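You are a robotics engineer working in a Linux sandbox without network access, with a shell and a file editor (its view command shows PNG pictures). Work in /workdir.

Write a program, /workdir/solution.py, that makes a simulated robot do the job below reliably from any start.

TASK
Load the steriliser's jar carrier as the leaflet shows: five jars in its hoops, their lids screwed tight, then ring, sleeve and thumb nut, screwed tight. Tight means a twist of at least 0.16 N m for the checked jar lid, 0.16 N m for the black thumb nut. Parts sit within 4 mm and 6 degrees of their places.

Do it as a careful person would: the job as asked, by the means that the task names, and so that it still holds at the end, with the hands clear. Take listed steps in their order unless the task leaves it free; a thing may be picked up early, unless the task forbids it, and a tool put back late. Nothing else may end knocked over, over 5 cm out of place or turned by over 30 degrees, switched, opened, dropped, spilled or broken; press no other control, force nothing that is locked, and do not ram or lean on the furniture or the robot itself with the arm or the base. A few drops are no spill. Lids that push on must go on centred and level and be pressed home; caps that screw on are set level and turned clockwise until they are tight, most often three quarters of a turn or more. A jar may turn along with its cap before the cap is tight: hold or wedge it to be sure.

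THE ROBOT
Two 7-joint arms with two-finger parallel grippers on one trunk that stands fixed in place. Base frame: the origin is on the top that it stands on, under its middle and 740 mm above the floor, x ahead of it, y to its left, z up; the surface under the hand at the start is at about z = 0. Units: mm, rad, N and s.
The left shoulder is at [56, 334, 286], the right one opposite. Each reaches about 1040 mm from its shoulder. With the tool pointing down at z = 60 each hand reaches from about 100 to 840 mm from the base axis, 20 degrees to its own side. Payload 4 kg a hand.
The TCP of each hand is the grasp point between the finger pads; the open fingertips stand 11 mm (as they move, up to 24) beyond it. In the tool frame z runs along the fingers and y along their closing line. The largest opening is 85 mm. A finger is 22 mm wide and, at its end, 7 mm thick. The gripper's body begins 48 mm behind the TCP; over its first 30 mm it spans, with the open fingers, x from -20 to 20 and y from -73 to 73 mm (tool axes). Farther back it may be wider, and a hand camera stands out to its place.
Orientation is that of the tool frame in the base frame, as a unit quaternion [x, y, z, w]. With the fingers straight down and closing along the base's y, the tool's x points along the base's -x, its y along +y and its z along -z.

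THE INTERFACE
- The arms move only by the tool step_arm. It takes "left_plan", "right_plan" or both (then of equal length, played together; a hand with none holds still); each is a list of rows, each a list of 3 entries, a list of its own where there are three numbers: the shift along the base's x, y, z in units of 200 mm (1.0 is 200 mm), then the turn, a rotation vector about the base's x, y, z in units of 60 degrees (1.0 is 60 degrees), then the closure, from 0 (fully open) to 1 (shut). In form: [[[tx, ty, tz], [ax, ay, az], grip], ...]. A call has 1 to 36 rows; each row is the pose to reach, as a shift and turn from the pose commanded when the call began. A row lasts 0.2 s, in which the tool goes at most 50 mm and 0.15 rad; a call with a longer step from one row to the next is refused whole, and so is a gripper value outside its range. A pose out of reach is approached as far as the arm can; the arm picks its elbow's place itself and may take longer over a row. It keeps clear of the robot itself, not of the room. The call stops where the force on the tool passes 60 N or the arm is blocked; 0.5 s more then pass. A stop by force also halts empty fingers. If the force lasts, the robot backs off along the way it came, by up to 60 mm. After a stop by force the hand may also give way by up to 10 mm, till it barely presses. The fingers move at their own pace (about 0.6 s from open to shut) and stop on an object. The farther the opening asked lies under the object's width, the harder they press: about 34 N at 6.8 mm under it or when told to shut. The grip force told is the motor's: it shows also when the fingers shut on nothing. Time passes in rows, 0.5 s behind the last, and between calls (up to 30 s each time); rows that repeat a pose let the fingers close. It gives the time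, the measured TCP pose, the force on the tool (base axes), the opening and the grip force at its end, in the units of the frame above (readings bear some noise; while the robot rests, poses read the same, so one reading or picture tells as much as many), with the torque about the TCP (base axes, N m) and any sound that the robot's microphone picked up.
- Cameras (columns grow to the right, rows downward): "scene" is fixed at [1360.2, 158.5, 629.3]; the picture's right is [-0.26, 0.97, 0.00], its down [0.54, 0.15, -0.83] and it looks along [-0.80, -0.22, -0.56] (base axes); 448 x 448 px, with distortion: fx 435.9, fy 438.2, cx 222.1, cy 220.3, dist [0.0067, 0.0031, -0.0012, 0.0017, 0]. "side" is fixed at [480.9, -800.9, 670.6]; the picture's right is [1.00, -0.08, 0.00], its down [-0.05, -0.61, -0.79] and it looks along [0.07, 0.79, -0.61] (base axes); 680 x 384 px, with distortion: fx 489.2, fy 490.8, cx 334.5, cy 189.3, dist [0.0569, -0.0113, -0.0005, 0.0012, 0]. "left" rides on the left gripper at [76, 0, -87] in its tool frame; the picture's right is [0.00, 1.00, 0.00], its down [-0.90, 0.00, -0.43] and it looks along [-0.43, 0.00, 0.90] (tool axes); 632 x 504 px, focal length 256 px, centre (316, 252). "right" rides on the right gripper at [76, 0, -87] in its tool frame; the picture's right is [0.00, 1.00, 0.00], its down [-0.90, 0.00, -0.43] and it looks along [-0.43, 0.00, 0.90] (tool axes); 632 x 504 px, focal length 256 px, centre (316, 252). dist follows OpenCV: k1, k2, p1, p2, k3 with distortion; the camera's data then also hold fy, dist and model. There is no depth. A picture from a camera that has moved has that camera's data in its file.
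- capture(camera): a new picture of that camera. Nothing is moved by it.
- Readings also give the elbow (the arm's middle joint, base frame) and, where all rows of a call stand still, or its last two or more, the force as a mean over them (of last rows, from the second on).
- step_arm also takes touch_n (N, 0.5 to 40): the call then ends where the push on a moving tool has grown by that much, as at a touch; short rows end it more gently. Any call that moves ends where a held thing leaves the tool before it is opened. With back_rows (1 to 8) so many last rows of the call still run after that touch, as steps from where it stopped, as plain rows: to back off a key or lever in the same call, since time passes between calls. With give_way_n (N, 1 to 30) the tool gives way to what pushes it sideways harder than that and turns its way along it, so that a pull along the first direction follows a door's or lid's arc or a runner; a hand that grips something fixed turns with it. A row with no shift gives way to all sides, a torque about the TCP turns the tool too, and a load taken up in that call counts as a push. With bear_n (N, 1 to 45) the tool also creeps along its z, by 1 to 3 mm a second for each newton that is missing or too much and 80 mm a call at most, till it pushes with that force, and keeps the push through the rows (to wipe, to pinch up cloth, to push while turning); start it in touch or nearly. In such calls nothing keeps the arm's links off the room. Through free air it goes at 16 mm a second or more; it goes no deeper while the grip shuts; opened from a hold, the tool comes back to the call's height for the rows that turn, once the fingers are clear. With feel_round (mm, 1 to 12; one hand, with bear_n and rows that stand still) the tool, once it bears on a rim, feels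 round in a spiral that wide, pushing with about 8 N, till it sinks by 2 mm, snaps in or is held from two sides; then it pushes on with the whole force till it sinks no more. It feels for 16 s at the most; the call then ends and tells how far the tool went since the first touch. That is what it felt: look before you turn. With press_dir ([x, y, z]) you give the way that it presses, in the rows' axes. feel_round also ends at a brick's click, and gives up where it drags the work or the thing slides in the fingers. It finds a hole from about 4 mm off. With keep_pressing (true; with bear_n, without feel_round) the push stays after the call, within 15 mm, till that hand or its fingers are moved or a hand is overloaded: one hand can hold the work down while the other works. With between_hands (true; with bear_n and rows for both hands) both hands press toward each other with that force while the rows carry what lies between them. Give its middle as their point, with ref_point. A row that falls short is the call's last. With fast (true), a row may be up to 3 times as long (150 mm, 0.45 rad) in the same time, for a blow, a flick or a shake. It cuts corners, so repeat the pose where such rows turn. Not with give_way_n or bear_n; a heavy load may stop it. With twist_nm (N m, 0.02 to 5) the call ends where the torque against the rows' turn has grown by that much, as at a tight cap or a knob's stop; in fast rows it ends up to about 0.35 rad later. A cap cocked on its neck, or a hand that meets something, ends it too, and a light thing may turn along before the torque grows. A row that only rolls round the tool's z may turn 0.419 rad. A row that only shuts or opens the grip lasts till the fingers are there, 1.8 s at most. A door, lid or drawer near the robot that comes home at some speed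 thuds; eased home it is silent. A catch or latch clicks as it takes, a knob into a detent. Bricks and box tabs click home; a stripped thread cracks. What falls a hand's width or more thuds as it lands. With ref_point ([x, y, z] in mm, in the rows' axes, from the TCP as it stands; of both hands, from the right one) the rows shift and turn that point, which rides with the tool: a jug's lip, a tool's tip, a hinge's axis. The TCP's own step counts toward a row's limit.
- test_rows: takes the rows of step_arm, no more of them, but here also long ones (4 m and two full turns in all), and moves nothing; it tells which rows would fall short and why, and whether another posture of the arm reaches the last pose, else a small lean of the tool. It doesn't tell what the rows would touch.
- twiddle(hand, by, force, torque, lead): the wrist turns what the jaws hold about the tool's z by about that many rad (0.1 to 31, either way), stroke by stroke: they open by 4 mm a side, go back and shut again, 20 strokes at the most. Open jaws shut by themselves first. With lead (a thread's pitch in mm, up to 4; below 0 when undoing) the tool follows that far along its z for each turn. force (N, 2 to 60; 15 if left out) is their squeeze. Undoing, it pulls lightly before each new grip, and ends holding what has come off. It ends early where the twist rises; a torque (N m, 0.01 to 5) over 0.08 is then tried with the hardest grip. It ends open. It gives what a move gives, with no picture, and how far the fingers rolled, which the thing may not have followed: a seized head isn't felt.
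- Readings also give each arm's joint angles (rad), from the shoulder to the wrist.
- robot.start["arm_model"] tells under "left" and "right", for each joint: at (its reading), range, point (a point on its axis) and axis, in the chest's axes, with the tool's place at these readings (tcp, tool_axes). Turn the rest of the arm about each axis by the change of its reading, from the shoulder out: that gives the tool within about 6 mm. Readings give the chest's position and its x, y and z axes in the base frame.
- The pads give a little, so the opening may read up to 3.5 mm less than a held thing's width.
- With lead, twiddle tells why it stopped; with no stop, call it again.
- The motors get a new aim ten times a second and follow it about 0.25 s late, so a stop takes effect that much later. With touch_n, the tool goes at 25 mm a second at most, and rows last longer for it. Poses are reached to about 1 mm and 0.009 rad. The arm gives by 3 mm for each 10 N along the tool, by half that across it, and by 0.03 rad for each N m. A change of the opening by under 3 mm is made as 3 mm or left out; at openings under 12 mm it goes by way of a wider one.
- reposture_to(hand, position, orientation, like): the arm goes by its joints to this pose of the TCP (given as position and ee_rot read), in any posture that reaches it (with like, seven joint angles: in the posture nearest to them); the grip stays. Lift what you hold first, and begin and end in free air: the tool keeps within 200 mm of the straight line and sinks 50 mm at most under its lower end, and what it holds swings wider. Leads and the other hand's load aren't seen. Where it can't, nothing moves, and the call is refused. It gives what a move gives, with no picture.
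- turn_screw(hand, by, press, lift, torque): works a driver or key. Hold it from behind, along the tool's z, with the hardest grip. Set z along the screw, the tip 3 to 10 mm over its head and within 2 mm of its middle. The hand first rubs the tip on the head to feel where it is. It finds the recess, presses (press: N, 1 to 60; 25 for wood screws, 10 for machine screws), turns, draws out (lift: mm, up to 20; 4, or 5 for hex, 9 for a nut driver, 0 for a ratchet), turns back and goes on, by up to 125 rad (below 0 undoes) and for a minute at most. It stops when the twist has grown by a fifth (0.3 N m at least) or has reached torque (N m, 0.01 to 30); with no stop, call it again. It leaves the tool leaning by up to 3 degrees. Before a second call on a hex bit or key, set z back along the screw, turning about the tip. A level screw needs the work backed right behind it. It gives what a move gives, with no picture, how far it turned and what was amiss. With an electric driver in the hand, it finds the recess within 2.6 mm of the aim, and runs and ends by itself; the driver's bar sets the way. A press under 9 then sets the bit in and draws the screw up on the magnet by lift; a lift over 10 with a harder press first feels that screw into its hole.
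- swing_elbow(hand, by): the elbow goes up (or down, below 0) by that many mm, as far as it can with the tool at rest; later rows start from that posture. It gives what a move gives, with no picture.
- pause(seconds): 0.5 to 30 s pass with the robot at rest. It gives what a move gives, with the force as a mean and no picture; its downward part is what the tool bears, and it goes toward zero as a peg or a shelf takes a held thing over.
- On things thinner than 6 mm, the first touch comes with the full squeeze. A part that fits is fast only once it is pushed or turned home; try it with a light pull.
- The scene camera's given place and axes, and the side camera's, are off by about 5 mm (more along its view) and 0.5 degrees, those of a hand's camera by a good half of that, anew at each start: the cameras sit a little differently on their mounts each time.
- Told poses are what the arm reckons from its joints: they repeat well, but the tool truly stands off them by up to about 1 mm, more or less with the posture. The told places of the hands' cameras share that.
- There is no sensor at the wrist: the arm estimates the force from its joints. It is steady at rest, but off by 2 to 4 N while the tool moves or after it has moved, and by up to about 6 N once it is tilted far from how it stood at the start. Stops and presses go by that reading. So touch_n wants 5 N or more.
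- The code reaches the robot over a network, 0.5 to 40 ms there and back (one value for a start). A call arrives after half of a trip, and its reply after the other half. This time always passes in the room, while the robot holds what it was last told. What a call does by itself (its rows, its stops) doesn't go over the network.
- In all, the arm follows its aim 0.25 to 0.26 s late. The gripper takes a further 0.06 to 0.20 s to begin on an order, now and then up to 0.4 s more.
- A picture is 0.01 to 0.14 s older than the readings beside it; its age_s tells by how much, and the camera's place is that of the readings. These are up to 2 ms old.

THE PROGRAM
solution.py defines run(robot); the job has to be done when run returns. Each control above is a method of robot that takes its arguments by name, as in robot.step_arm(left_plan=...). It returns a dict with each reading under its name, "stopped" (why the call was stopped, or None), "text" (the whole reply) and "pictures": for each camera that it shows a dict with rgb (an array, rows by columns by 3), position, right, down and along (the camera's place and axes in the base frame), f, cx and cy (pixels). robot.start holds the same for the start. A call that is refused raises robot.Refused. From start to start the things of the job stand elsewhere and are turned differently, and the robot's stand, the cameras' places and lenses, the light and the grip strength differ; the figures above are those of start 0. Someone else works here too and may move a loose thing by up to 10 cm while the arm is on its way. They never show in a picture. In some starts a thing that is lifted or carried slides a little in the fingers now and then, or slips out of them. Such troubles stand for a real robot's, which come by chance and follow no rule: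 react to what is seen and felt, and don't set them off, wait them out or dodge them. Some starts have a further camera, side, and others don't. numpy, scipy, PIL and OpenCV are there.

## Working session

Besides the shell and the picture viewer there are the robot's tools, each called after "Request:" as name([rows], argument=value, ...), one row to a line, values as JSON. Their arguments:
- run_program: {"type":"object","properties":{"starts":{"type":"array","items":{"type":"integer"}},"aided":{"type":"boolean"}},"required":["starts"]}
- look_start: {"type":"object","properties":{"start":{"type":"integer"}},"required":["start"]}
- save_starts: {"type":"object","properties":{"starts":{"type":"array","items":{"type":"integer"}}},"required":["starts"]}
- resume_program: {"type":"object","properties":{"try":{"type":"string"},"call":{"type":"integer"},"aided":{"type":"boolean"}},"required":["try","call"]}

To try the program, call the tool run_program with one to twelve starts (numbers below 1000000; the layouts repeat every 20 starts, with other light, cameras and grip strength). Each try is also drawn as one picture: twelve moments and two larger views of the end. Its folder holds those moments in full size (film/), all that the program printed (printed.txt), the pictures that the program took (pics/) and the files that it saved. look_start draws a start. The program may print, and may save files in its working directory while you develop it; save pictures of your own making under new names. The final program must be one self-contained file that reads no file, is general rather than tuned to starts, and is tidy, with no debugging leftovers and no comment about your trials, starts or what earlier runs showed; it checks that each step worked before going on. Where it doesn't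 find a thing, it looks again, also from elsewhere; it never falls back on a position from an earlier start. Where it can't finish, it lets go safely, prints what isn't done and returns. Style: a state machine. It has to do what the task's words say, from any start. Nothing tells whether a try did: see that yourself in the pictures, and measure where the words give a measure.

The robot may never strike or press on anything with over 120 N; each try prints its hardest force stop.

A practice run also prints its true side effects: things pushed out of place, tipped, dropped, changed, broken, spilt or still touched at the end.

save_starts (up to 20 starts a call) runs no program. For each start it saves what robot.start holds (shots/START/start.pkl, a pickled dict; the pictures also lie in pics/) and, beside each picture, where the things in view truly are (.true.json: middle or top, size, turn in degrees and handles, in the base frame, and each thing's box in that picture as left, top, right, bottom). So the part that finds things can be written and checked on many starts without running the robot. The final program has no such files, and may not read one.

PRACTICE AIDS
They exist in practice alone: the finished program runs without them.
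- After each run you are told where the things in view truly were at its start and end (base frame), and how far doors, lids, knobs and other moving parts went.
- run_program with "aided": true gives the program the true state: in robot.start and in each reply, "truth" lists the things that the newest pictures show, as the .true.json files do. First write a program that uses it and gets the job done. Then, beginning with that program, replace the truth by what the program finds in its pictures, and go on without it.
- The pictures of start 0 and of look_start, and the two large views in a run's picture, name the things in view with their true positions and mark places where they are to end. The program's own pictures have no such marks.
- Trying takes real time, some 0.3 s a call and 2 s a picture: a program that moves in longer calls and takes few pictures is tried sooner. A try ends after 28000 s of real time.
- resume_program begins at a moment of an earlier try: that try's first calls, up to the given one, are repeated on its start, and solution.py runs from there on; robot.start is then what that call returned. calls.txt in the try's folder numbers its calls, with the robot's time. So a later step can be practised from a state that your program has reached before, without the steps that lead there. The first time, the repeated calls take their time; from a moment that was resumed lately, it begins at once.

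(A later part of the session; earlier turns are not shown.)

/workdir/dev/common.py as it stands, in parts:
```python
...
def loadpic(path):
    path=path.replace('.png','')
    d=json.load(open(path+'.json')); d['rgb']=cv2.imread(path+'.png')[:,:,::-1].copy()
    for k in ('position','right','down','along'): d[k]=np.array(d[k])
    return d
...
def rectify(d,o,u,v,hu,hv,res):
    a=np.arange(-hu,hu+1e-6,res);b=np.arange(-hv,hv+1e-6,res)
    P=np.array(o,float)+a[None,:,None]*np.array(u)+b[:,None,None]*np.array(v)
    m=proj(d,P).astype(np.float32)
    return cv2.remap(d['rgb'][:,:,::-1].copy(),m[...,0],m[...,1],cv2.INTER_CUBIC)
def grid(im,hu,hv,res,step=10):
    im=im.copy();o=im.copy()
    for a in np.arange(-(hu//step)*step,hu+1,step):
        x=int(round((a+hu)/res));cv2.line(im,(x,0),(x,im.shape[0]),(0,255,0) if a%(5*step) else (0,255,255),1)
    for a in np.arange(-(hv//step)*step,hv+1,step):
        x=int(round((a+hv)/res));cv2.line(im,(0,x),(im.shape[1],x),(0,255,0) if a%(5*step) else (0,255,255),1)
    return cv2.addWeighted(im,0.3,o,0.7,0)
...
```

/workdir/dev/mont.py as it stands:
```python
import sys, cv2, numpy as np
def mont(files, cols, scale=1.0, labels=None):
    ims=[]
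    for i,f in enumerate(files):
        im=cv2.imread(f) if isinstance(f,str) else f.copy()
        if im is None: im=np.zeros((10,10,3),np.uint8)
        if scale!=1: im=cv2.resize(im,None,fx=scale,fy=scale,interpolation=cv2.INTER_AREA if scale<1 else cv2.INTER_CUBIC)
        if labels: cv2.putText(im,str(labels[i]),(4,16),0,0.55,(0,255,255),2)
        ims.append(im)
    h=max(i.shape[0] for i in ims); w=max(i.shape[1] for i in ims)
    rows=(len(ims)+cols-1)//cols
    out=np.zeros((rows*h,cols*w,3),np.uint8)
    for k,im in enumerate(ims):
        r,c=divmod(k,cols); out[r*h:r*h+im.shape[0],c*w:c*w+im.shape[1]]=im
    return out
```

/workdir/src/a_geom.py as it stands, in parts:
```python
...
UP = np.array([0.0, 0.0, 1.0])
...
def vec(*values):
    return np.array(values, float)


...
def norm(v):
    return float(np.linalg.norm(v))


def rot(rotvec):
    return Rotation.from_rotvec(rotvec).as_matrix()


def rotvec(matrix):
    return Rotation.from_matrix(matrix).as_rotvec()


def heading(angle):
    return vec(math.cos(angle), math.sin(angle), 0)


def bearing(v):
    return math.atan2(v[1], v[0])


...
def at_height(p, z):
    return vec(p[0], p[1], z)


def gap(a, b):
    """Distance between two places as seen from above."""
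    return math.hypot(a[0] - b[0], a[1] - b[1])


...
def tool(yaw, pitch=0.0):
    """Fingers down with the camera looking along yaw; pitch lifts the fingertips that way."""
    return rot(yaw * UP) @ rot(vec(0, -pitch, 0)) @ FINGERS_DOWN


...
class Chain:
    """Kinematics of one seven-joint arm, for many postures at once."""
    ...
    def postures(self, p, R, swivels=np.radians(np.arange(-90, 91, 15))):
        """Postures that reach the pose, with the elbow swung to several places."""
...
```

View /workdir/v/a.png

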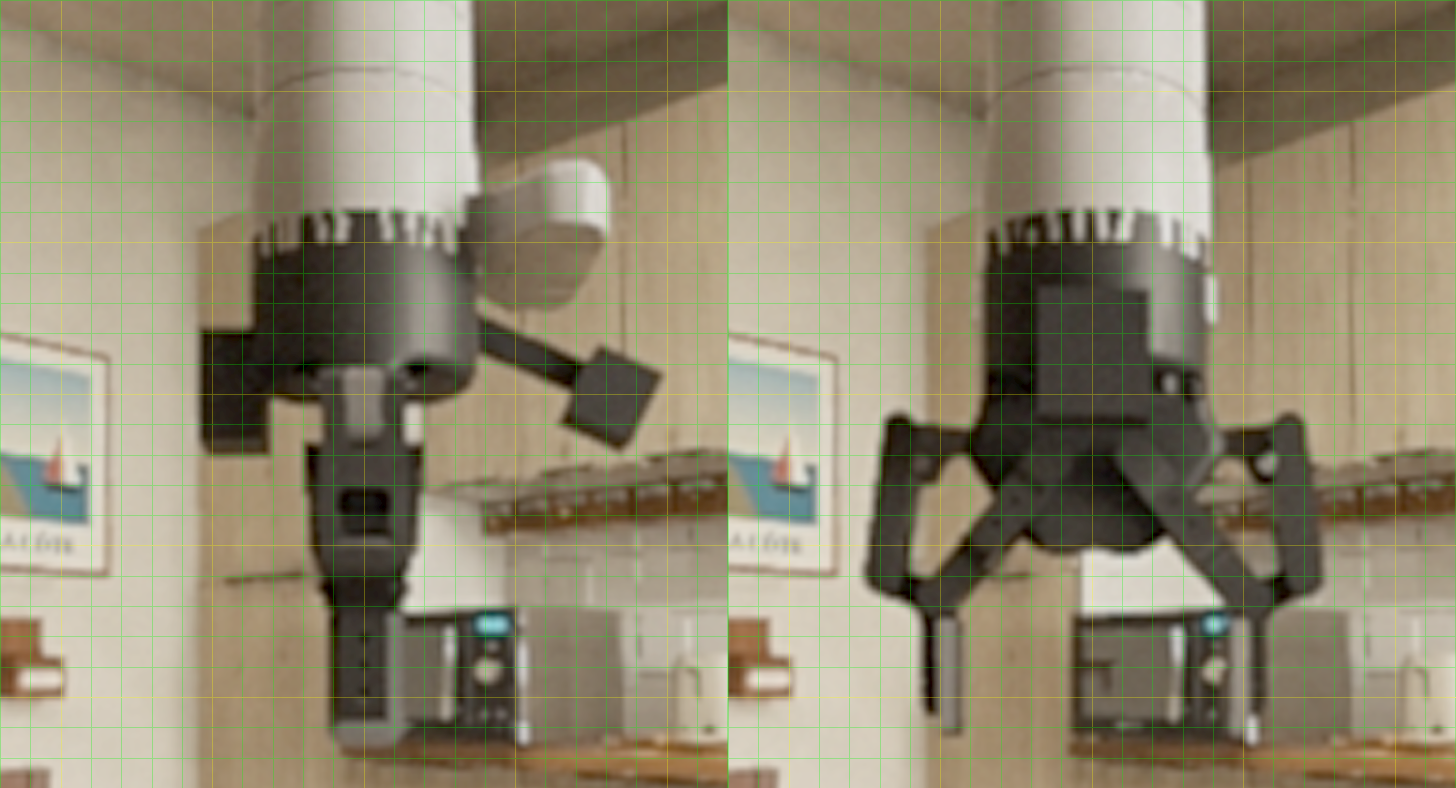

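```bash
cd /workdir; python3 - <<'E'
exec(open('dev/common.py').read())
d='runs/003_start0/pics/'
P=[loadpic(d+n+'_right') for n in ('017','019','021')]
for z in range(12,56,2):
    ims=[cv2.cvtColor(rectify(p,[463,-11,z],[1,0,0],[0,-1,0],105,105,0.5),cv2.COLOR_BGR2GRAY).astype(np.float32) for p in P]
    ims=[cv2.GaussianBlur(i,(0,0),1)-cv2.GaussianBlur(i,(0,0),5) for i in ims]
    print(z,round(np.corrcoef(ims[0].ravel(),ims[1].ravel())[0,1],2),round(np.corrcoef(ims[0].ravel(),ims[2].ravel())[0,1],2),end=' | ')
a=rectify(P[0],[463,-11,18],[1,0,0],[0,-1,0],110,110,0.25)
b=rectify(P[0],[463,-11,46],[1,0,0],[0,-1,0],110,110,0.25)
cv2.imwrite('v/a.png',mont([grid(x,110,110,0.25) for x in (a,b)],2))
E
```

```text
12 0.24 0.06 | 14 0.37 0.28 | 16 0.48 0.45 | 18 0.55 0.47 | 20 0.57 0.32 | 22 0.54 0.11 | 24 0.47 -0.05 | 26 0.35 -0.1 | 28 0.22 -0.08 | 30 0.09 -0.03 | 32 -0.02 0.01 | 34 -0.1 0.03 | 36 -0.14 0.02 | 38 -0.12 -0.02 | 40 -0.06 -0.04 | 42 0.02 0.02 | 44 0.11 0.09 | 46 0.18 0.1 | 48 0.2 0.05 | 50 0.17 0.04 | 52 0.12 0.05 | 54 0.06 0.05 | 
```

View /workdir/v/a.png

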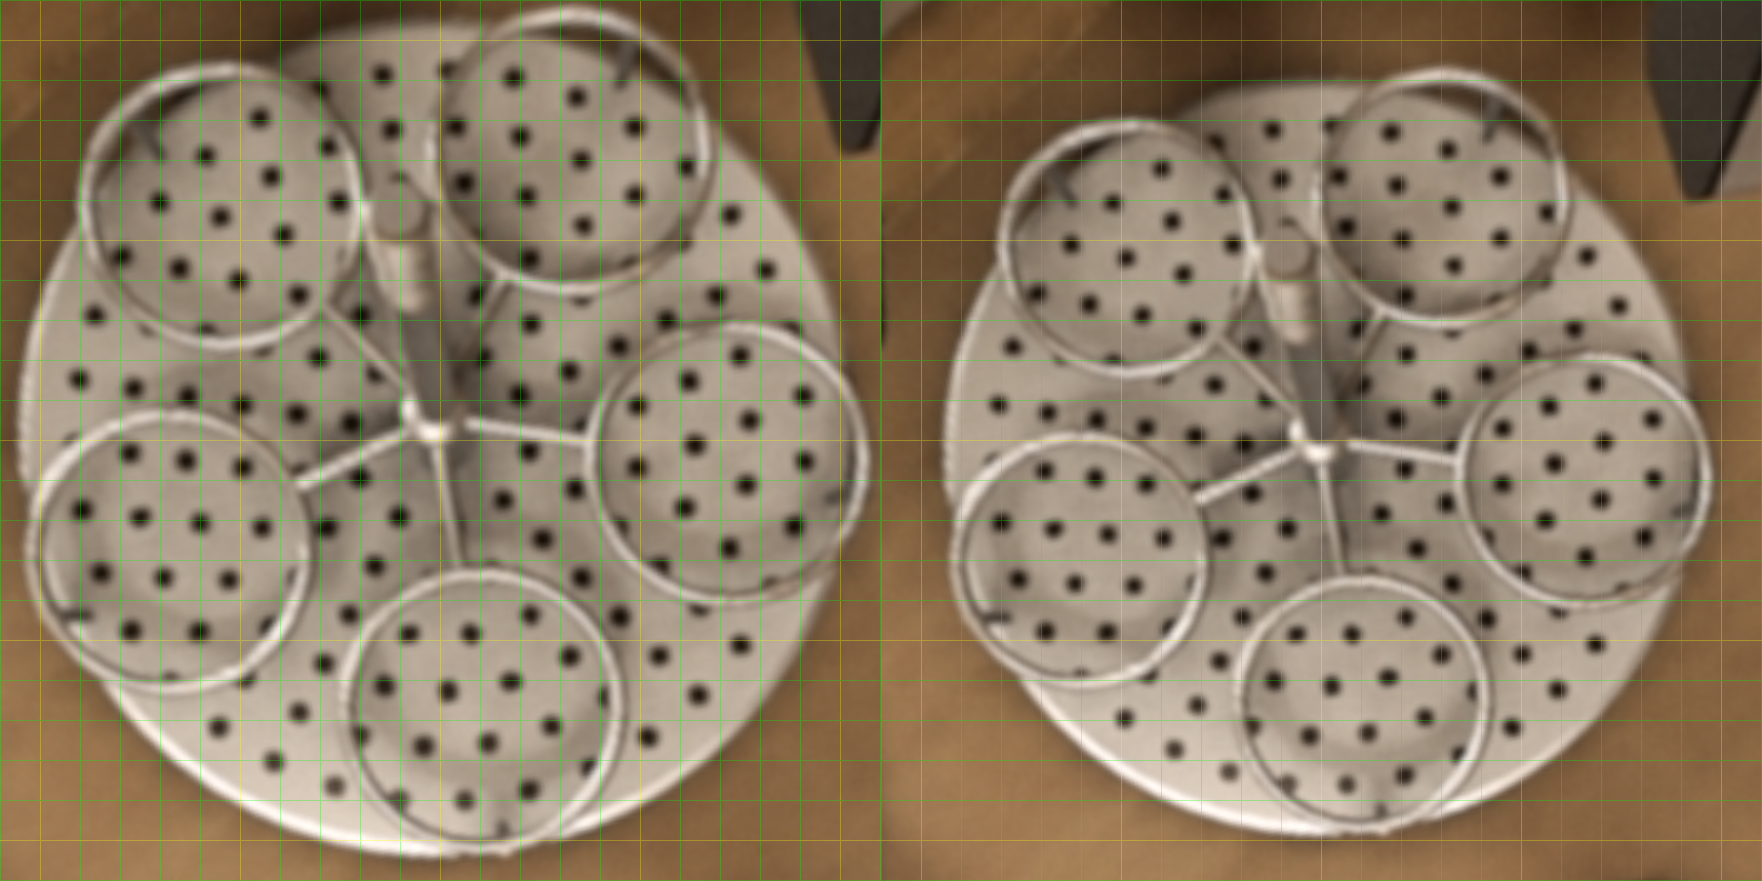

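```bash
cd /workdir; python3 - <<'E'
exec(open('dev/common.py').read())
from scipy import ndimage
from scipy.optimize import least_squares
d='runs/003_start0/pics/'
P=[loadpic(d+n+'_right') for n in ('017','019')]
for p in P:
    im=cv2.cvtColor(rectify(p,[463,-11,17],[1,0,0],[0,1,0],110,110,0.25),cv2.COLOR_BGR2GRAY).astype(np.float32)
    L=np.log(im+5); g=cv2.GaussianBlur(L,(0,0),12)-cv2.GaussianBlur(L,(0,0),4)
    pk=(g==ndimage.maximum_filter(g,25))&(g>0.33)
    y,x=np.nonzero(pk); X=np.c_[x,y]*0.25-110
    X=X[np.hypot(*X.T)<98]
    def f(v):
        r=np.hypot(*(X-v[:2]).T); k=np.round((r-v[2])/v[3]); return r-v[2]-k*v[3]
    s=least_squares(f,[-1,1,22,14],loss='cauchy',f_scale=0.4); print(s.x,np.median(abs(s.fun)))
    Y=X-s.x[:2]; r=np.hypot(*Y.T); a=np.arctan2(Y[:,1],Y[:,0]); k=np.round((r-s.x[2])/s.x[3])
    for kk in range(0,6):
        m=(k==kk)&(abs(s.fun)<1.2)
        sc=[(abs(np.exp(1j*n*a[m]).mean()),n) for n in range(4,50)]
        b,n=max(sc); ph=np.angle(np.exp(1j*n*(a[m]-np.radians(45))).mean())/n
        print(kk,m.sum(),r[m].mean().round(2),n,round(b,3),'phase deg',np.degrees(ph).round(2),'step',round(360/n,2),'rad',round(ph,3))
E
```

```text
[-0.11  1.16 22.5  13.84] 0.09644537492555294
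0 8 22.56 10 0.98 phase deg -17.94 step 36.0 rad -0.313
1 11 36.37 15 0.986 phase deg 5.86 step 24.0 rad 0.102
2 15 50.07 20 0.985 phase deg -0.02 step 18.0 rad -0.0
3 23 64.01 25 0.983 phase deg -3.69 step 14.4 rad -0.064
4 28 77.81 30 0.987 phase deg 5.98 step 12.0 rad 0.104
5 32 91.71 35 0.996 phase deg 2.54 step 10.29 rad 0.044
[-0.46  2.01 22.53 13.85] 0.09955076512768102
0 7 22.54 10 0.946 phase deg -17.06 step 36.0 rad -0.298
1 10 36.39 15 0.993 phase deg 5.9 step 24.0 rad 0.103
2 14 50.18 20 0.98 phase deg 0.04 step 18.0 rad 0.001
3 24 64.15 25 0.991 phase deg -3.66 step 14.4 rad -0.064
4 26 77.88 30 0.997 phase deg 5.97 step 12.0 rad 0.104
5 31 91.8 35 0.994 phase deg 2.52 step 10.29 rad 0.044
```

```bash
cd /workdir; cat > dev/xlib.py <<'E'
np.set_printoptions(precision=2,suppress=True,linewidth=200)
class X:
    def __init__(s,robot,h):
        s.robot=robot;s.h=h;s.r=robot.start;s.c=Chain(robot.start['arm_model'][h],np.array(robot.start['chest position'])) if 'arm_model' in robot.start else None
        s.sync();s.g=1-s.r[h+'_gripper_width']/85.1
    def meas(s): return np.array(s.r[s.h+'_position']),Rotation.from_quat(s.r[s.h+'_ee_rot']).as_matrix()
    def sync(s): s.p,s.R=s.meas()
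    def log(s,tag):
        r=s.r;h=s.h;p,R=s.meas()
        ex=[l for l in r['text'].split('\n') if not l.startswith(('left_','right_','time','chest')) and 'allow' not in l]
        print(tag,'t',r['time'],'p',p,'e',p-s.p,'yaw %.3f'%bearing(-R[:,0]),'re',rotvec(R@s.R.T)*1000,'F',r[h+'_wrist_force'],'T',r[h+'_torque'],'w',r[h+'_gripper_width'],r[h+'_gripper_force'],ex)
    def go(s,p,R,sw=(-30,-15,0,15,30)):
        h=s.h;q0=np.array(s.r[h+'_joint angles'])
        Q=s.c.postures(vec(*p),R,np.radians(sw))
        q=Q[np.argmin(np.abs(Q-q0).sum(1)+3*np.maximum(0,1.2-(3.05-np.abs(Q[:,6]))))]
        s.r=s.robot.reposture_to(hand=h,position=list(map(float,p)),orientation=list(Rotation.from_matrix(R).as_quat()),like=list(q))
        s.p,s.R=vec(*p),R; s.log('go')
    def line(s,p=None,R=None,w=None,step=30,ang=0.14,hold=0,tag='line',**kw):
        p=s.p if p is None else vec(*p);R=s.R if R is None else R
        if w is not None: s.g=1-w/85
        d=p-s.p;rv=rotvec(R@s.R.T)
        n=int(max(norm(d)/step,norm(rv)/ang))+1
        rows=[[list(d*min(k,n)/n/200),list(rv*min(k,n)/n/(np.pi/3)),float(np.clip(s.g,0,1))] for k in range(1,n+1+hold)]
        s.r=s.robot.step_arm(**{s.h+'_plan':rows},**kw)
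        s.p,s.R=p,R; s.log(tag)
        if s.r['stopped'] or 'bear_n' in kw: s.sync()
        return s.r
    def pic(s,c=None):
        r=s.robot.capture(camera=c or s.h); s.truth=r.get('truth'); return r
    def near(s,name,p):
        T=[t for t in s.truth if name in t['name']]
        return min(T,key=lambda t:gap(t['centre'],p))
E
cat > dev/x3.py <<'E'
def run(robot):
    x=X(robot,'right')
    x.go([440,-200,250],tool(-0.3))
    x.line([420,-200,150]); x.line([415,-270,150]); x.line([415,-270,60])
    for w in (85,60,52,32,20):
        x.line(w=w,hold=1,tag='w%d'%w)
        x.line([415,-270,15],step=3,touch_n=5,tag='touch')
        x.line([415,-270,45])
    for k in range(3):
        x.line(x.p+vec(415,-270,45)-x.meas()[0],tag='fix')
    x.line([415,-270,130],w=85)
    C=vec(462.9,-10.6,0); a=np.radians(-81)
    H=C+66*heading(a)
    x.line([488,-219,130],tool(0.8))
    x.line([488,-219,75]); x.line(w=0,hold=1,tag='grip'); x.line([488,-219,140]); x.pic()
    x.line(at_height(H,140),tool(a+np.pi)); x.pic()
    x.line(at_height(H,70),step=5,touch_n=6,tag='set')
    x.line(w=70,hold=1); x.line(at_height(H,140)); x.pic(); print(x.near('rill',H))
    J=vec(*x.near('rill',H)['centre'])
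    x.line([555,-159,140],tool(a+np.pi-0.8),w=66); x.line([555,-159,35]); x.line(w=0,hold=1,tag='grip'); x.line([555,-159,140]); x.pic()
    x.line(at_height(J,125),tool(a+np.pi+0.0)); x.pic()
    x.line(at_height(J,90),step=3,touch_n=5,tag='set'); x.pic(); print(x.near('lid',H))
    for k in range(5):
        for j in range(2):
            x.line(R=rot(-0.45*UP)@x.R,ang=0.12,bear_n=12,twist_nm=0.35,tag='turn')
        x.pic(); print(x.near('lid',H),x.near('rill',H),x.near('carr',H)['yaw'])
        x.line(w=60,hold=1,tag='open')
        x.line(R=rot(0.9*UP)@x.R,ang=0.4)
        x.line(w=0,hold=1,tag='grip')
    x.line(w=64,hold=1); x.line(at_height(H,160)); x.pic();print(x.near('lid',H),x.near('rill',H))
E
cat src/a_geom.py dev/xlib.py dev/x3.py > solution.py
```

```text
(no output)
```

Request:
run_program(starts=[0], aided=true)

```text
start 0: the program ran to its end; ended at 93 s after 76 calls; force stops 0; side effects: none; picture: runs/004_start0/film.png
truly, at the start (base frame, mm): jar carrier middle [463.0, -11.0, 92.0], turned 45.0 degrees; small rillettes jar middle [308.0, -127.0, 45.0], turned 91.0 degrees; small rillettes jar middle [258.0, -248.0, 45.0], turned -28.0 degrees; small rillettes jar middle [488.0, -219.0, 45.0], turned 45.0 degrees; small rillettes jar middle [329.0, -309.0, 45.0], turned -168.0 degrees; small rillettes jar middle [357.0, -207.0, 45.0], turned 15.0 degrees; clamping ring middle [567.0, 196.0, 23.0], turned 42.0 degrees; wooden sleeve middle [865.0, 90.0, 20.0], turned 64.0 degrees; checked jar lid middle [555.0, -159.0, 17.0], turned 45.0 degrees; checked jar lid middle [631.0, -111.0, 17.0], turned -144.0 degrees; checked jar lid middle [685.0, 77.0, 17.0], turned -48.0 degrees; checked jar lid middle [761.0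, -11.0, 15.0], turned -89.0 degrees; checked jar lid middle [787.0, 316.0, 5.0], turned -33.0 degrees; black thumb nut middle [705.0, 252.0, 11.0], turned -80.0 degrees; leaflet middle [275.0, 186.0, 133.0], turned 42.0 degrees; jar board middle [488.0, -35.0, 13.0], turned 45.0 degrees
truly, at the end (base frame, mm): jar carrier middle [463.0, -11.0, 92.0], turned 45.0 degrees; small rillettes jar middle [308.0, -127.0, 45.0], turned 91.0 degrees; small rillettes jar middle [258.0, -248.0, 45.0], turned -28.0 degrees; small rillettes jar middle [437.0, -191.0, 39.0], turned -167.0 degrees; small rillettes jar middle [329.0, -309.0, 45.0], turned -168.0 degrees; small rillettes jar middle [357.0, -207.0, 45.0], turned 15.0 degrees; clamping ring middle [567.0, 196.0, 23.0], turned 42.0 degrees; wooden sleeve middle [865.0, 90.0, 20.0], turned 64.0 degrees; checked jar lid middle [511.0, -162.0, 17.0], turned -74.0 degrees; checked jar lid middle [631.0, -111.0, 17.0], turned -144.0 degrees; checked jar lid middle [685.0, 77.0, 17.0], turned -48.0 degrees; checked jar lid middle [761.0, -11.0, 15.0], turned -89.0 degrees; checked jar lid middle [787.0, 316.0, 5.0], turned -33.0 degrees; black thumb nut middle [704.0, 252.0, 11.0], turned -80.0 degrees; jar board middle [488.0, -35.0, 13.0], turned 45.0 degrees; leaflet middle [275.0, 186.0, 133.0], turned 42.0 degrees
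2, -0.16, 0.04] w 52.1 33.4 []
turn t 77.5 p [ 511.3 -164.3   39. ] e [ 0.7  0.5 -0.6] yaw 0.425 re [2.89 0.06 1.79] F [-2.7, 1.6, 10.7] T [-0.31, -0.52, -0.05] w 52.1 33.8 []
{'name': 'checked jar lid', 'centre': [514.0, -163.0, 17.0], 'size': [52.0, 52.0, 10.0], 'yaw': -23.0, 'tilt': 0, 'foot_top_z': [12.0, 23.0]} {'name': 'small rillettes jar', 'centre': [442.0, -183.0, 39.0], 'size': [54.0, 54.0, 66.0], 'yaw': -171.0, 'tilt': 90, 'foot_top_z': [8.0, 70.0]} 45.0
open t 79.2 p [ 511.2 -164.4   39. ] e [-0.1 -0.1  0. ] yaw 0.425 re [-0.42  1.96  0.  ] F [-1.4, 1.1, 0.2] T [-0.4, -0.34, -0.12] w 60.8 0.0 []
line t 80.6 p [ 510.  -165.7   34.2] e [-1.3 -1.4 -4.8] yaw 1.317 re [-9.2   2.48 -8.4 ] F [-1.4, 1.2, 3.3] T [-0.29, -0.33, 0.02] w 60.8 0.9 []
grip t 81.9 p [ 510.  -165.7   33.6] e [-1.3 -1.4 -5.4] yaw 1.321 re [-6.05  4.93 -4.01] F [-2.6, 0.9, 2.1] T [-0.2, -0.62, 0.07] w 51.5 33.6 []
turn t 83.7 p [ 511.2 -165.4   32.6] e [-0.1 -1.1 -6.4] yaw 0.874 re [-1.61  1.35 -1.79] F [-0.3, 1.2, 10.7] T [-0.38, -0.04, 0.01] w 51.5 33.2 []
turn t 85.0 p [ 511.4 -165.1   32.5] e [ 0.2  0.3 -0.1] yaw 0.427 re [0.44 0.04 3.74] F [0.3, 0.4, 11.1] T [-0.19, -0.25, 0.01] w 51.5 33.3 []
{'name': 'checked jar lid', 'centre': [515.0, -163.0, 17.0], 'size': [52.0, 52.0, 10.0], 'yaw': -75.0, 'tilt': 0, 'foot_top_z': [12.0, 23.0]} {'name': 'small rillettes jar', 'centre': [440.0, -186.0, 39.0], 'size': [54.0, 54.0, 66.0], 'yaw': -169.0, 'tilt': 90, 'foot_top_z': [8.0, 70.0]} 45.0
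open t 86.6 p [ 511.2 -165.    32.5] e [-0.2  0.1  0. ] yaw 0.427 re [0. 0. 0.] F [-1.9, 0.4, -0.4] T [-0.11, -0.44, -0.11] w 60.8 0.0 []
line t 88.8 p [ 510.5 -165.2   30.9] e [-0.9 -0.1 -1.6] yaw 1.321 re [ 1.01  0.55 -5.97] F [-3.3, 0.3, 12.0] T [-0.13, -0.21, -0.07] w 59.6 7.4 []
grip t 89.9 p [ 510.4 -164.7   32.3] e [-1.   0.4 -0.2] yaw 1.323 re [ 1.02  0.54 -4.74] F [-0.7, 0.8, 10.5] T [0.09, 0.0, -0.1] w 52.4 33.0 []
line t 91.4 p [ 510.2 -164.7   32.3] e [-1.2  0.4 -0.2] yaw 1.324 re [ 1.01  0.54 -3.16] F [-0.4, -0.2, -1.1] T [0.06, -0.24, -0.15] w 64.4 0.1 []
line t 93.1 p [471.4 -76.  153.9] e [-1.82 -0.21 -6.1 ] yaw 1.324 re [-2.14 -1.92 -3.17] F [-1.1, 0.3, -0.4] T [-0.04, -0.37, -0.1] w 64.4 0.0 []
{'name': 'checked jar lid', 'centre': [511.0, -162.0, 17.0], 'size': [52.0, 52.0, 10.0], 'yaw': -74.0, 'tilt': 0, 'foot_top_z': [12.0, 23.0]} {'name': 'small rillettes jar', 'centre': [437.0, -191.0, 39.0], 'size': [54.0, 54.0, 66.0], 'yaw': -167.0, 'tilt': 90, 'foot_top_z': [8.0, 70.0]}
```

```bash
cd /workdir; cat runs/$(ls runs | tail -1)/printed.txt | sed "s/'size': \[[^]]*\], //g" | cut -c1-330 | head -58
```

```text
go t 1.6 p [ 439.8 -200.3  249.7] e [-0.2 -0.3 -0.3] yaw -0.299 re [-0.3  -1.98  0.93] F [-0.9, 0.6, 0.8] T [0.0, -0.18, 0.01] w 85.1 0.1 []
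line t 3.1 p [ 419.6 -200.   149.6] e [-0.4  0.  -0.4] yaw -0.297 re [-1.98  0.3   2.91] F [-1.7, -0.9, -0.8] T [0.01, -0.31, -0.03] w 85.1 0.0 []
line t 4.2 p [ 414.9 -270.4  149.9] e [-0.1 -0.4 -0.1] yaw -0.297 re [ 1.98 -0.3   2.91] F [-2.5, 0.6, -0.1] T [-0.32, -0.53, -0.03] w 85.1 0.0 []
line t 5.7 p [ 414.7 -269.7   59.3] e [-0.3  0.3 -0.7] yaw -0.297 re [-1.98  0.3   2.91] F [-1.0, 1.1, -0.3] T [-0.26, -0.32, 0.01] w 85.1 0.0 []
w85 t 6.6 p [ 414.8 -269.8   59.7] e [-0.2  0.2 -0.3] yaw -0.299 re [-2.28 -1.68  0.93] F [-1.1, 1.0, -0.4] T [-0.26, -0.32, 0.01] w 85.1 0.0 []
touch t 10.2 p [ 415.1 -270.    22.9] e [0.1 0.  7.9] yaw -0.297 re [0.   0.   2.91] F [-1.6, 1.2, 2.7] T [-0.28, -0.35, -0.09] w 85.1 0.1 ["stopped in row 15 (right hand): the force on the tool changed by as much as was asked; the commanded pose now lies on the row's line, as far along as the tool got"]
line t 10.9 p [ 414.9 -269.6   45.3] e [-0.1  0.4  0.3] yaw -0.297 re [-2.27 -1.68 -0.  ] F [-3.2, -0.8, -0.7] T [0.0, -0.42, -0.08] w 85.1 0.0 []
w60 t 12.2 p [ 414.7 -269.6   45. ] e [-0.3  0.4  0. ] yaw -0.299 re [-2.27 -1.68 -1.98] F [-3.4, -0.6, -0.8] T [-0.04, -0.43, -0.1] w 59.9 0.2 []
touch t 14.2 p [ 415.1 -269.5   30.7] e [ 0.1  0.5 15.7] yaw -0.297 re [0. 0. 0.] F [-2.0, -0.9, 1.1] T [0.02, -0.37, -0.02] w 60.5 0.0 ["stopped in row 7 (right hand): the force on the tool changed by as much as was asked; the commanded pose now lies on the row's line, as far along as the tool got"]
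line t 14.9 p [ 414.2 -270.9   45.2] e [-0.8 -0.9  0.2] yaw -0.297 re [-2.27 -1.68 -0.  ] F [-2.1, -0.5, 0.2] T [0.01, -0.42, 0.0] w 60.5 0.1 []
w52 t 16.2 p [ 414.2 -270.9   45. ] e [-0.8 -0.9  0. ] yaw -0.297 re [-2.27 -1.68 -0.  ] F [-2.2, -0.5, 0.2] T [0.01, -0.44, -0.01] w 52.4 0.1 []
touch t 18.1 p [ 414.6 -270.6   32.5] e [-0.4 -0.6 17.5] yaw -0.297 re [-1.98  0.3   0.  ] F [-1.8, -0.4, 0.4] T [-0.13, -0.42, 0.04] w 52.4 0.1 ["stopped in row 7 (right hand): the force on the tool changed by as much as was asked; the commanded pose now lies on the row's line, as far along as the tool got"]
line t 18.8 p [ 415.3 -270.3   44.7] e [ 0.3 -0.3 -0.3] yaw -0.297 re [-0.3  -1.98  0.  ] F [-1.4, -0.3, 0.4] T [-0.1, -0.53, -0.02] w 52.1 0.2 []
w32 t 20.0 p [ 415.3 -269.3   44.4] e [ 0.3  0.7 -0.6] yaw -0.297 re [-0.3  -1.98  0.  ] F [-1.4, -0.3, 0.2] T [-0.1, -0.52, 0.01] w 31.9 0.1 []
touch t 21.6 p [ 414.9 -269.6   35.3] e [-0.1  0.4 20.3] yaw -0.297 re [-0.3  -1.98  0.  ] F [-1.8, -0.8, 1.8] T [0.08, -0.36, 0.03] w 31.9 0.1 ["stopped in row 6 (right hand): the force on the tool changed by as much as was asked; the commanded pose now lies on the row's line, as far along as the tool got"]
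line t 22.4 p [ 414.6 -270.6   44.7] e [-0.4 -0.6 -0.3] yaw -0.297 re [-0.3  -1.98  0.  ] F [-2.0, -0.1, -2.0] T [-0.01, -0.44, -0.1] w 31.9 0.0 []
w20 t 23.5 p [ 415.4 -270.3   44.5] e [ 0.4 -0.3 -0.5] yaw -0.297 re [-0.3  -1.98  0.  ] F [-2.1, -0.3, -1.6] T [-0.01, -0.42, -0.13] w 19.9 0.1 []
touch t 25.1 p [ 415.  -270.6   36. ] e [ 0.  -0.6 21. ] yaw -0.297 re [0. 0. 0.] F [-2.7, 0.5, 0.1] T [-0.1, -0.39, -0.09] w 19.9 0.0 ["stopped in row 5 (right hand): the force on the tool changed by as much as was asked; the commanded pose now lies on the row's line, as far along as the tool got"]
line t 25.8 p [ 415.5 -269.8   44.9] e [ 0.5  0.2 -0.1] yaw -0.297 re [-0.3  -1.98  0.  ] F [-3.3, -0.8, -1.6] T [0.1, -0.51, -0.18] w 20.4 0.2 []
fix t 26.5 p [ 414.7 -270.    44.8] e [ 0.2  0.2 -0.3] yaw -0.297 re [-0.3  -1.98  0.  ] F [-3.2, -0.8, -1.3] T [0.13, -0.46, -0.15] w 19.9 0.1 []
fix t 27.2 p [ 414.7 -269.9   44.8] e [-0.1  0.3 -0.5] yaw -0.297 re [-0.3  -1.98  0.  ] F [-3.1, -0.6, -1.4] T [0.09, -0.45, -0.15] w 19.9 0.1 []
fix t 28.0 p [ 415.7 -269.8   46. ] e [0.6 0.5 0.5] yaw -0.297 re [-0.3  -1.98  0.  ] F [-3.0, -0.8, -2.0] T [0.1, -0.47, -0.19] w 19.9 0.1 []
line t 29.1 p [ 415.2 -269.8  130.2] e [0.2 0.2 0.2] yaw -0.297 re [ 3.96 -0.59  0.  ] F [-1.5, 0.0, -1.5] T [-0.25, -0.31, 0.11] w 85.1 0.1 []
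line t 31.2 p [ 488.  -218.5  129.8] e [ 0.   0.5 -0.2] yaw 0.797 re [ 4.75  4.18 -3.34] F [-1.5, 0.4, -0.6] T [-0.07, -0.4, -0.13] w 85.1 0.1 []
line t 32.3 p [ 488.2 -218.8   75.1] e [0.2 0.2 0.1] yaw 0.797 re [ 2.9   3.4  -3.34] F [-2.4, 0.2, 0.7] T [-0.15, -0.63, 0.07] w 85.1 0.0 []
grip t 33.6 p [ 488.2 -218.8   75.1] e [0.2 0.2 0.1] yaw 0.797 re [ 2.9   3.4  -3.34] F [-2.2, 0.2, 0.4] T [-0.15, -0.57, 0.03] w 54.0 33.7 []
line t 34.7 p [ 487.9 -218.9  140. ] e [-0.1  0.1  0. ] yaw 0.797 re [ 2.9   3.4  -3.34] F [-1.1, 1.4, -1.1] T [-0.27, -0.11, -0.1] w 54.0 34.6 []
line t 36.8 p [ 476.4 -111.3  140.4] e [  3.18 -35.51   0.4 ] yaw 1.487 re [  -1.52    1.3  -240.54] F [-0.4, -0.4, -2.2] T [0.04, -0.19, -0.03] w 54.0 33.7 ['right hand out of reach, approached as far as the arm can: row 6 (row 6: joint 6, 7 at its end (1 is at the shoulder); short by 15.0 mm and 0.105 rad)']
set t 39.0 p [ 476.2 -111.2  111. ] e [  2.98 -35.41  41.  ] yaw 1.487 re [  -1.52    1.3  -240.54] F [-1.8, -0.4, -1.5] T [-0.01, -0.36, -0.02] w 54.0 34.2 ["stopped in row 9 (right hand): the force on the tool changed by as much as was asked; the commanded pose now lies on the row's line, as far along as the tool got"]
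line t 40.2 p [ 476.2 -111.2  111. ] e [0. 0. 0.] yaw 1.487 re [0. 0. 0.] F [-2.0, -0.2, -0.7] T [-0.04, -0.36, -0.03] w 70.0 0.1 []
line t 41.1 p [472.8 -75.4 140.3] e [-0.42  0.39  0.3 ] yaw 1.487 re [-2.83  0.12  0.  ] F [-0.2, 0.6, -0.3] T [-0.26, -0.13, -0.07] w 70.0 0.1 []
{'name': 'small rillettes jar', 'centre': [470.0, -167.0, 39.0], 'yaw': 174.0, 'tilt': 90, 'foot_top_z': [12.0, 66.0]}
line t 42.4 p [ 555.2 -159.8  139.8] e [ 0.2 -0.8 -0.2] yaw 0.925 re [-0.    4.47 -3.26] F [-1.5, 0.4, 0.9] T [0.0, -0.26, -0.15] w 66.1 0.0 []
line t 43.8 p [ 554.3 -158.8   34.5] e [-0.7  0.2 -0.5] yaw 0.929 re [-3.58  2.68  1.21] F [-2.8, 0.7, 0.1] T [-0.19, -0.64, -0.08] w 66.1 0.1 []
grip t 45.4 p [ 554.7 -158.6   34.7] e [-0.3  0.4 -0.3] yaw 0.929 re [-3.58  2.68  1.21] F [-1.9, 0.6, 0.4] T [-0.16, -0.5, -0.05] w 51.5 33.1 []
line t 46.9 p [ 554.5 -158.9  140.3] e [-0.5  0.1  0.3] yaw 0.929 re [-3.58  2.68  1.21] F [-2.5, -0.2, -0.6] T [-0.13, -0.53, -0.23] w 51.5 33.7 []
line t 48.5 p [ 511.3 -163.7  132.5] e [41.3  3.3  7.5] yaw 1.330 re [  -3.06    2.61 -398.07] F [-1.6, 0.2, -0.2] T [-0.22, -0.37, -0.08] w 51.5 33.5 ['right hand out of reach, approached as far as the arm can: row 4 (row 4: joint 6, 7 at its end (1 is at the shoulder); short by 13.0 mm and 0.14 rad)']
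set t 51.5 p [ 510.8 -163.5   97.3] e [40.8  3.5  7.3] yaw 1.328 re [  -3.06    2.62 -399.65] F [-0.9, 0.1, -0.4] T [-0.16, -0.3, -0.05] w 51.5 33.4 []
{'name': 'checked jar lid', 'centre': [511.0, -164.0, 80.0], 'yaw': 68.0, 'tilt': 0, 'foot_top_z': [74.0, 85.0]}
turn t 52.8 p [ 513.1 -165.4   84.6] e [43.1  1.6 -5.4] yaw 0.880 re [  -0.78    4.43 -397.98] F [0.2, -2.8, 12.4] T [-0.11, -0.19, 0.02] w 51.5 33.2 []
turn t 54.1 p [ 511.1 -164.1   77.3] e [-2.   1.3 -7.3] yaw 0.425 re [-6.39 -2.87 -4.49] F [-2.3, -0.8, 3.1] T [-0.14, -0.55, 0.05] w 51.5 33.5 []
{'name': 'checked jar lid', 'centre': [511.0, -165.0, 60.0], 'yaw': 15.0, 'tilt': 11, 'foot_top_z': [50.0, 70.0]} {'name': 'small rillettes jar', 'centre': [467.0, -164.0, 39.0], 'yaw': 2.0, 'tilt': 90, 'foot_top_z': [8.0, 70.0]} 45.0
open t 55.3 p [ 511.  -163.9   76.9] e [-0.1  0.2 -0.4] yaw 0.425 re [0. 0. 0.] F [-2.6, 0.1, 0.1] T [-0.17, -0.58, 0.02] w 60.8 0.0 []
line t 56.8 p [ 510.6 -165.5   76.3] e [-0.5 -1.4 -1. ] yaw 1.327 re [2.33 4.28 1.59] F [-1.8, -0.7, 1.2] T [-0.18, -0.38, -0.14] w 60.8 0.1 []
grip t 58.4 p [ 510.2 -165.    76.2] e [-0.9 -0.9 -1.1] yaw 1.323 re [ 1.11  5.85 -2.8 ] F [-2.5, 0.8, -0.8] T [-0.18, -0.42, -0.2] w 0.0 27.0 []
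turn t 60.1 p [ 510.7 -165.2   46.1] e [ -0.4  -1.1 -31.2] yaw 0.878 re [2.57 0.04 2.69] F [-3.2, -0.3, 3.9] T [-0.1, -0.46, -0.12] w 0.0 23.4 []
turn t 61.5 p [ 511.7 -165.7   46.2] e [ 1.  -0.5  0.1] yaw 0.425 re [-1.06 -4.79 -2.68] F [-3.3, -1.5, 10.9] T [-0.21, -0.51, -0.05] w 0.0 23.5 []
{'name': 'checked jar lid', 'centre': [507.0, -164.0, 17.0], 'yaw': 19.0, 'tilt': 0, 'foot_top_z': [12.0, 23.0]} {'name': 'small rillettes jar', 'centre': [455.0, -176.0, 39.0], 'yaw': 10.0, 'tilt': 90, 'foot_top_z': [8.0, 70.0]} 45.0
open t 63.7 p [ 511.9 -165.9   45.9] e [ 0.2 -0.2 -0.3] yaw 0.425 re [0. 0. 0.] F [-2.4, 0.7, 0.1] T [-0.17, -0.53, -0.1] w 60.5 0.0 []
line t 65.2 p [ 509.8 -165.3   41.1] e [-1.9  0.4 -5.1] yaw 1.328 re [-4.98  2.89  2.82] F [-2.0, -0.1, 3.2] T [0.11, -0.49, -0.07] w 60.5 0.7 []
grip t 66.7 p [ 509.9 -164.3   46. ] e [-1.8  1.4 -0.2] yaw 1.327 re [-2.17  2.55  1.59] F [-3.6, 1.3, 13.9] T [0.04, -0.26, -0.14] w 0.0 23.4 []
turn t 68.2 p [ 511.7 -165.1   46.1] e [ 0.   0.6 -0.1] yaw 0.876 re [2.39 1.99 0.88] F [0.0, 0.7, 10.9] T [0.07, -0.24, 0.02] w 0.0 23.9 []
turn t 69.6 p [ 511.7 -165.5   46.1] e [ 0.  -0.4  0. ] yaw 0.429 re [-5.82  2.73  3.02] F [-2.4, -1.2, 11.6] T [-0.24, -0.52, -0.13] w 0.0 23.9 []
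{'name': 'checked jar lid', 'centre': [512.0, -163.0, 17.0], 'yaw': 26.0, 'tilt': 0, 'foot_top_z': [12.0, 23.0]} {'name': 'small rillettes jar', 'centre': [442.0, -183.0, 39.0], 'yaw': -171.0, 'tilt': 90, 'foot_top_z': [8.0, 70.0]} 45.0
open t 71.8 p [ 511.4 -166.1   46.4] e [-0.3 -0.6  0.3] yaw 0.433 re [-1.95 -0.41  3.91] F [-2.6, 0.0, -0.7] T [-0.18, -0.5, -0.19] w 60.5 0.0 []
line t 73.2 p [ 509.6 -164.5   40.2] e [-2.1  1.  -5.9] yaw 1.324 re [ 3.55  1.   -5.11] F [-0.9, 1.6, 0.1] T [-0.25, -0.38, 0.05] w 60.5 0.1 []
grip t 74.8 p [ 510.  -165.5   39.9] e [-1.7  0.  -6.2] yaw 1.321 re [ 5.13  2.23 -7.92] F [-1.3, 1.5, -0.4] T [-0.26, -0.4, 0.08] w 52.1 33.8 []
turn t 76.2 p [ 510.6 -164.8   39.6] e [-1.1  0.7 -6.5] yaw 0.874 re [ 4.63 -0.78 -5.68] F [-1.8, -0.9, 10.5] T [-0.12, -0.16, 0.04] w 52.1 33.4 []
```

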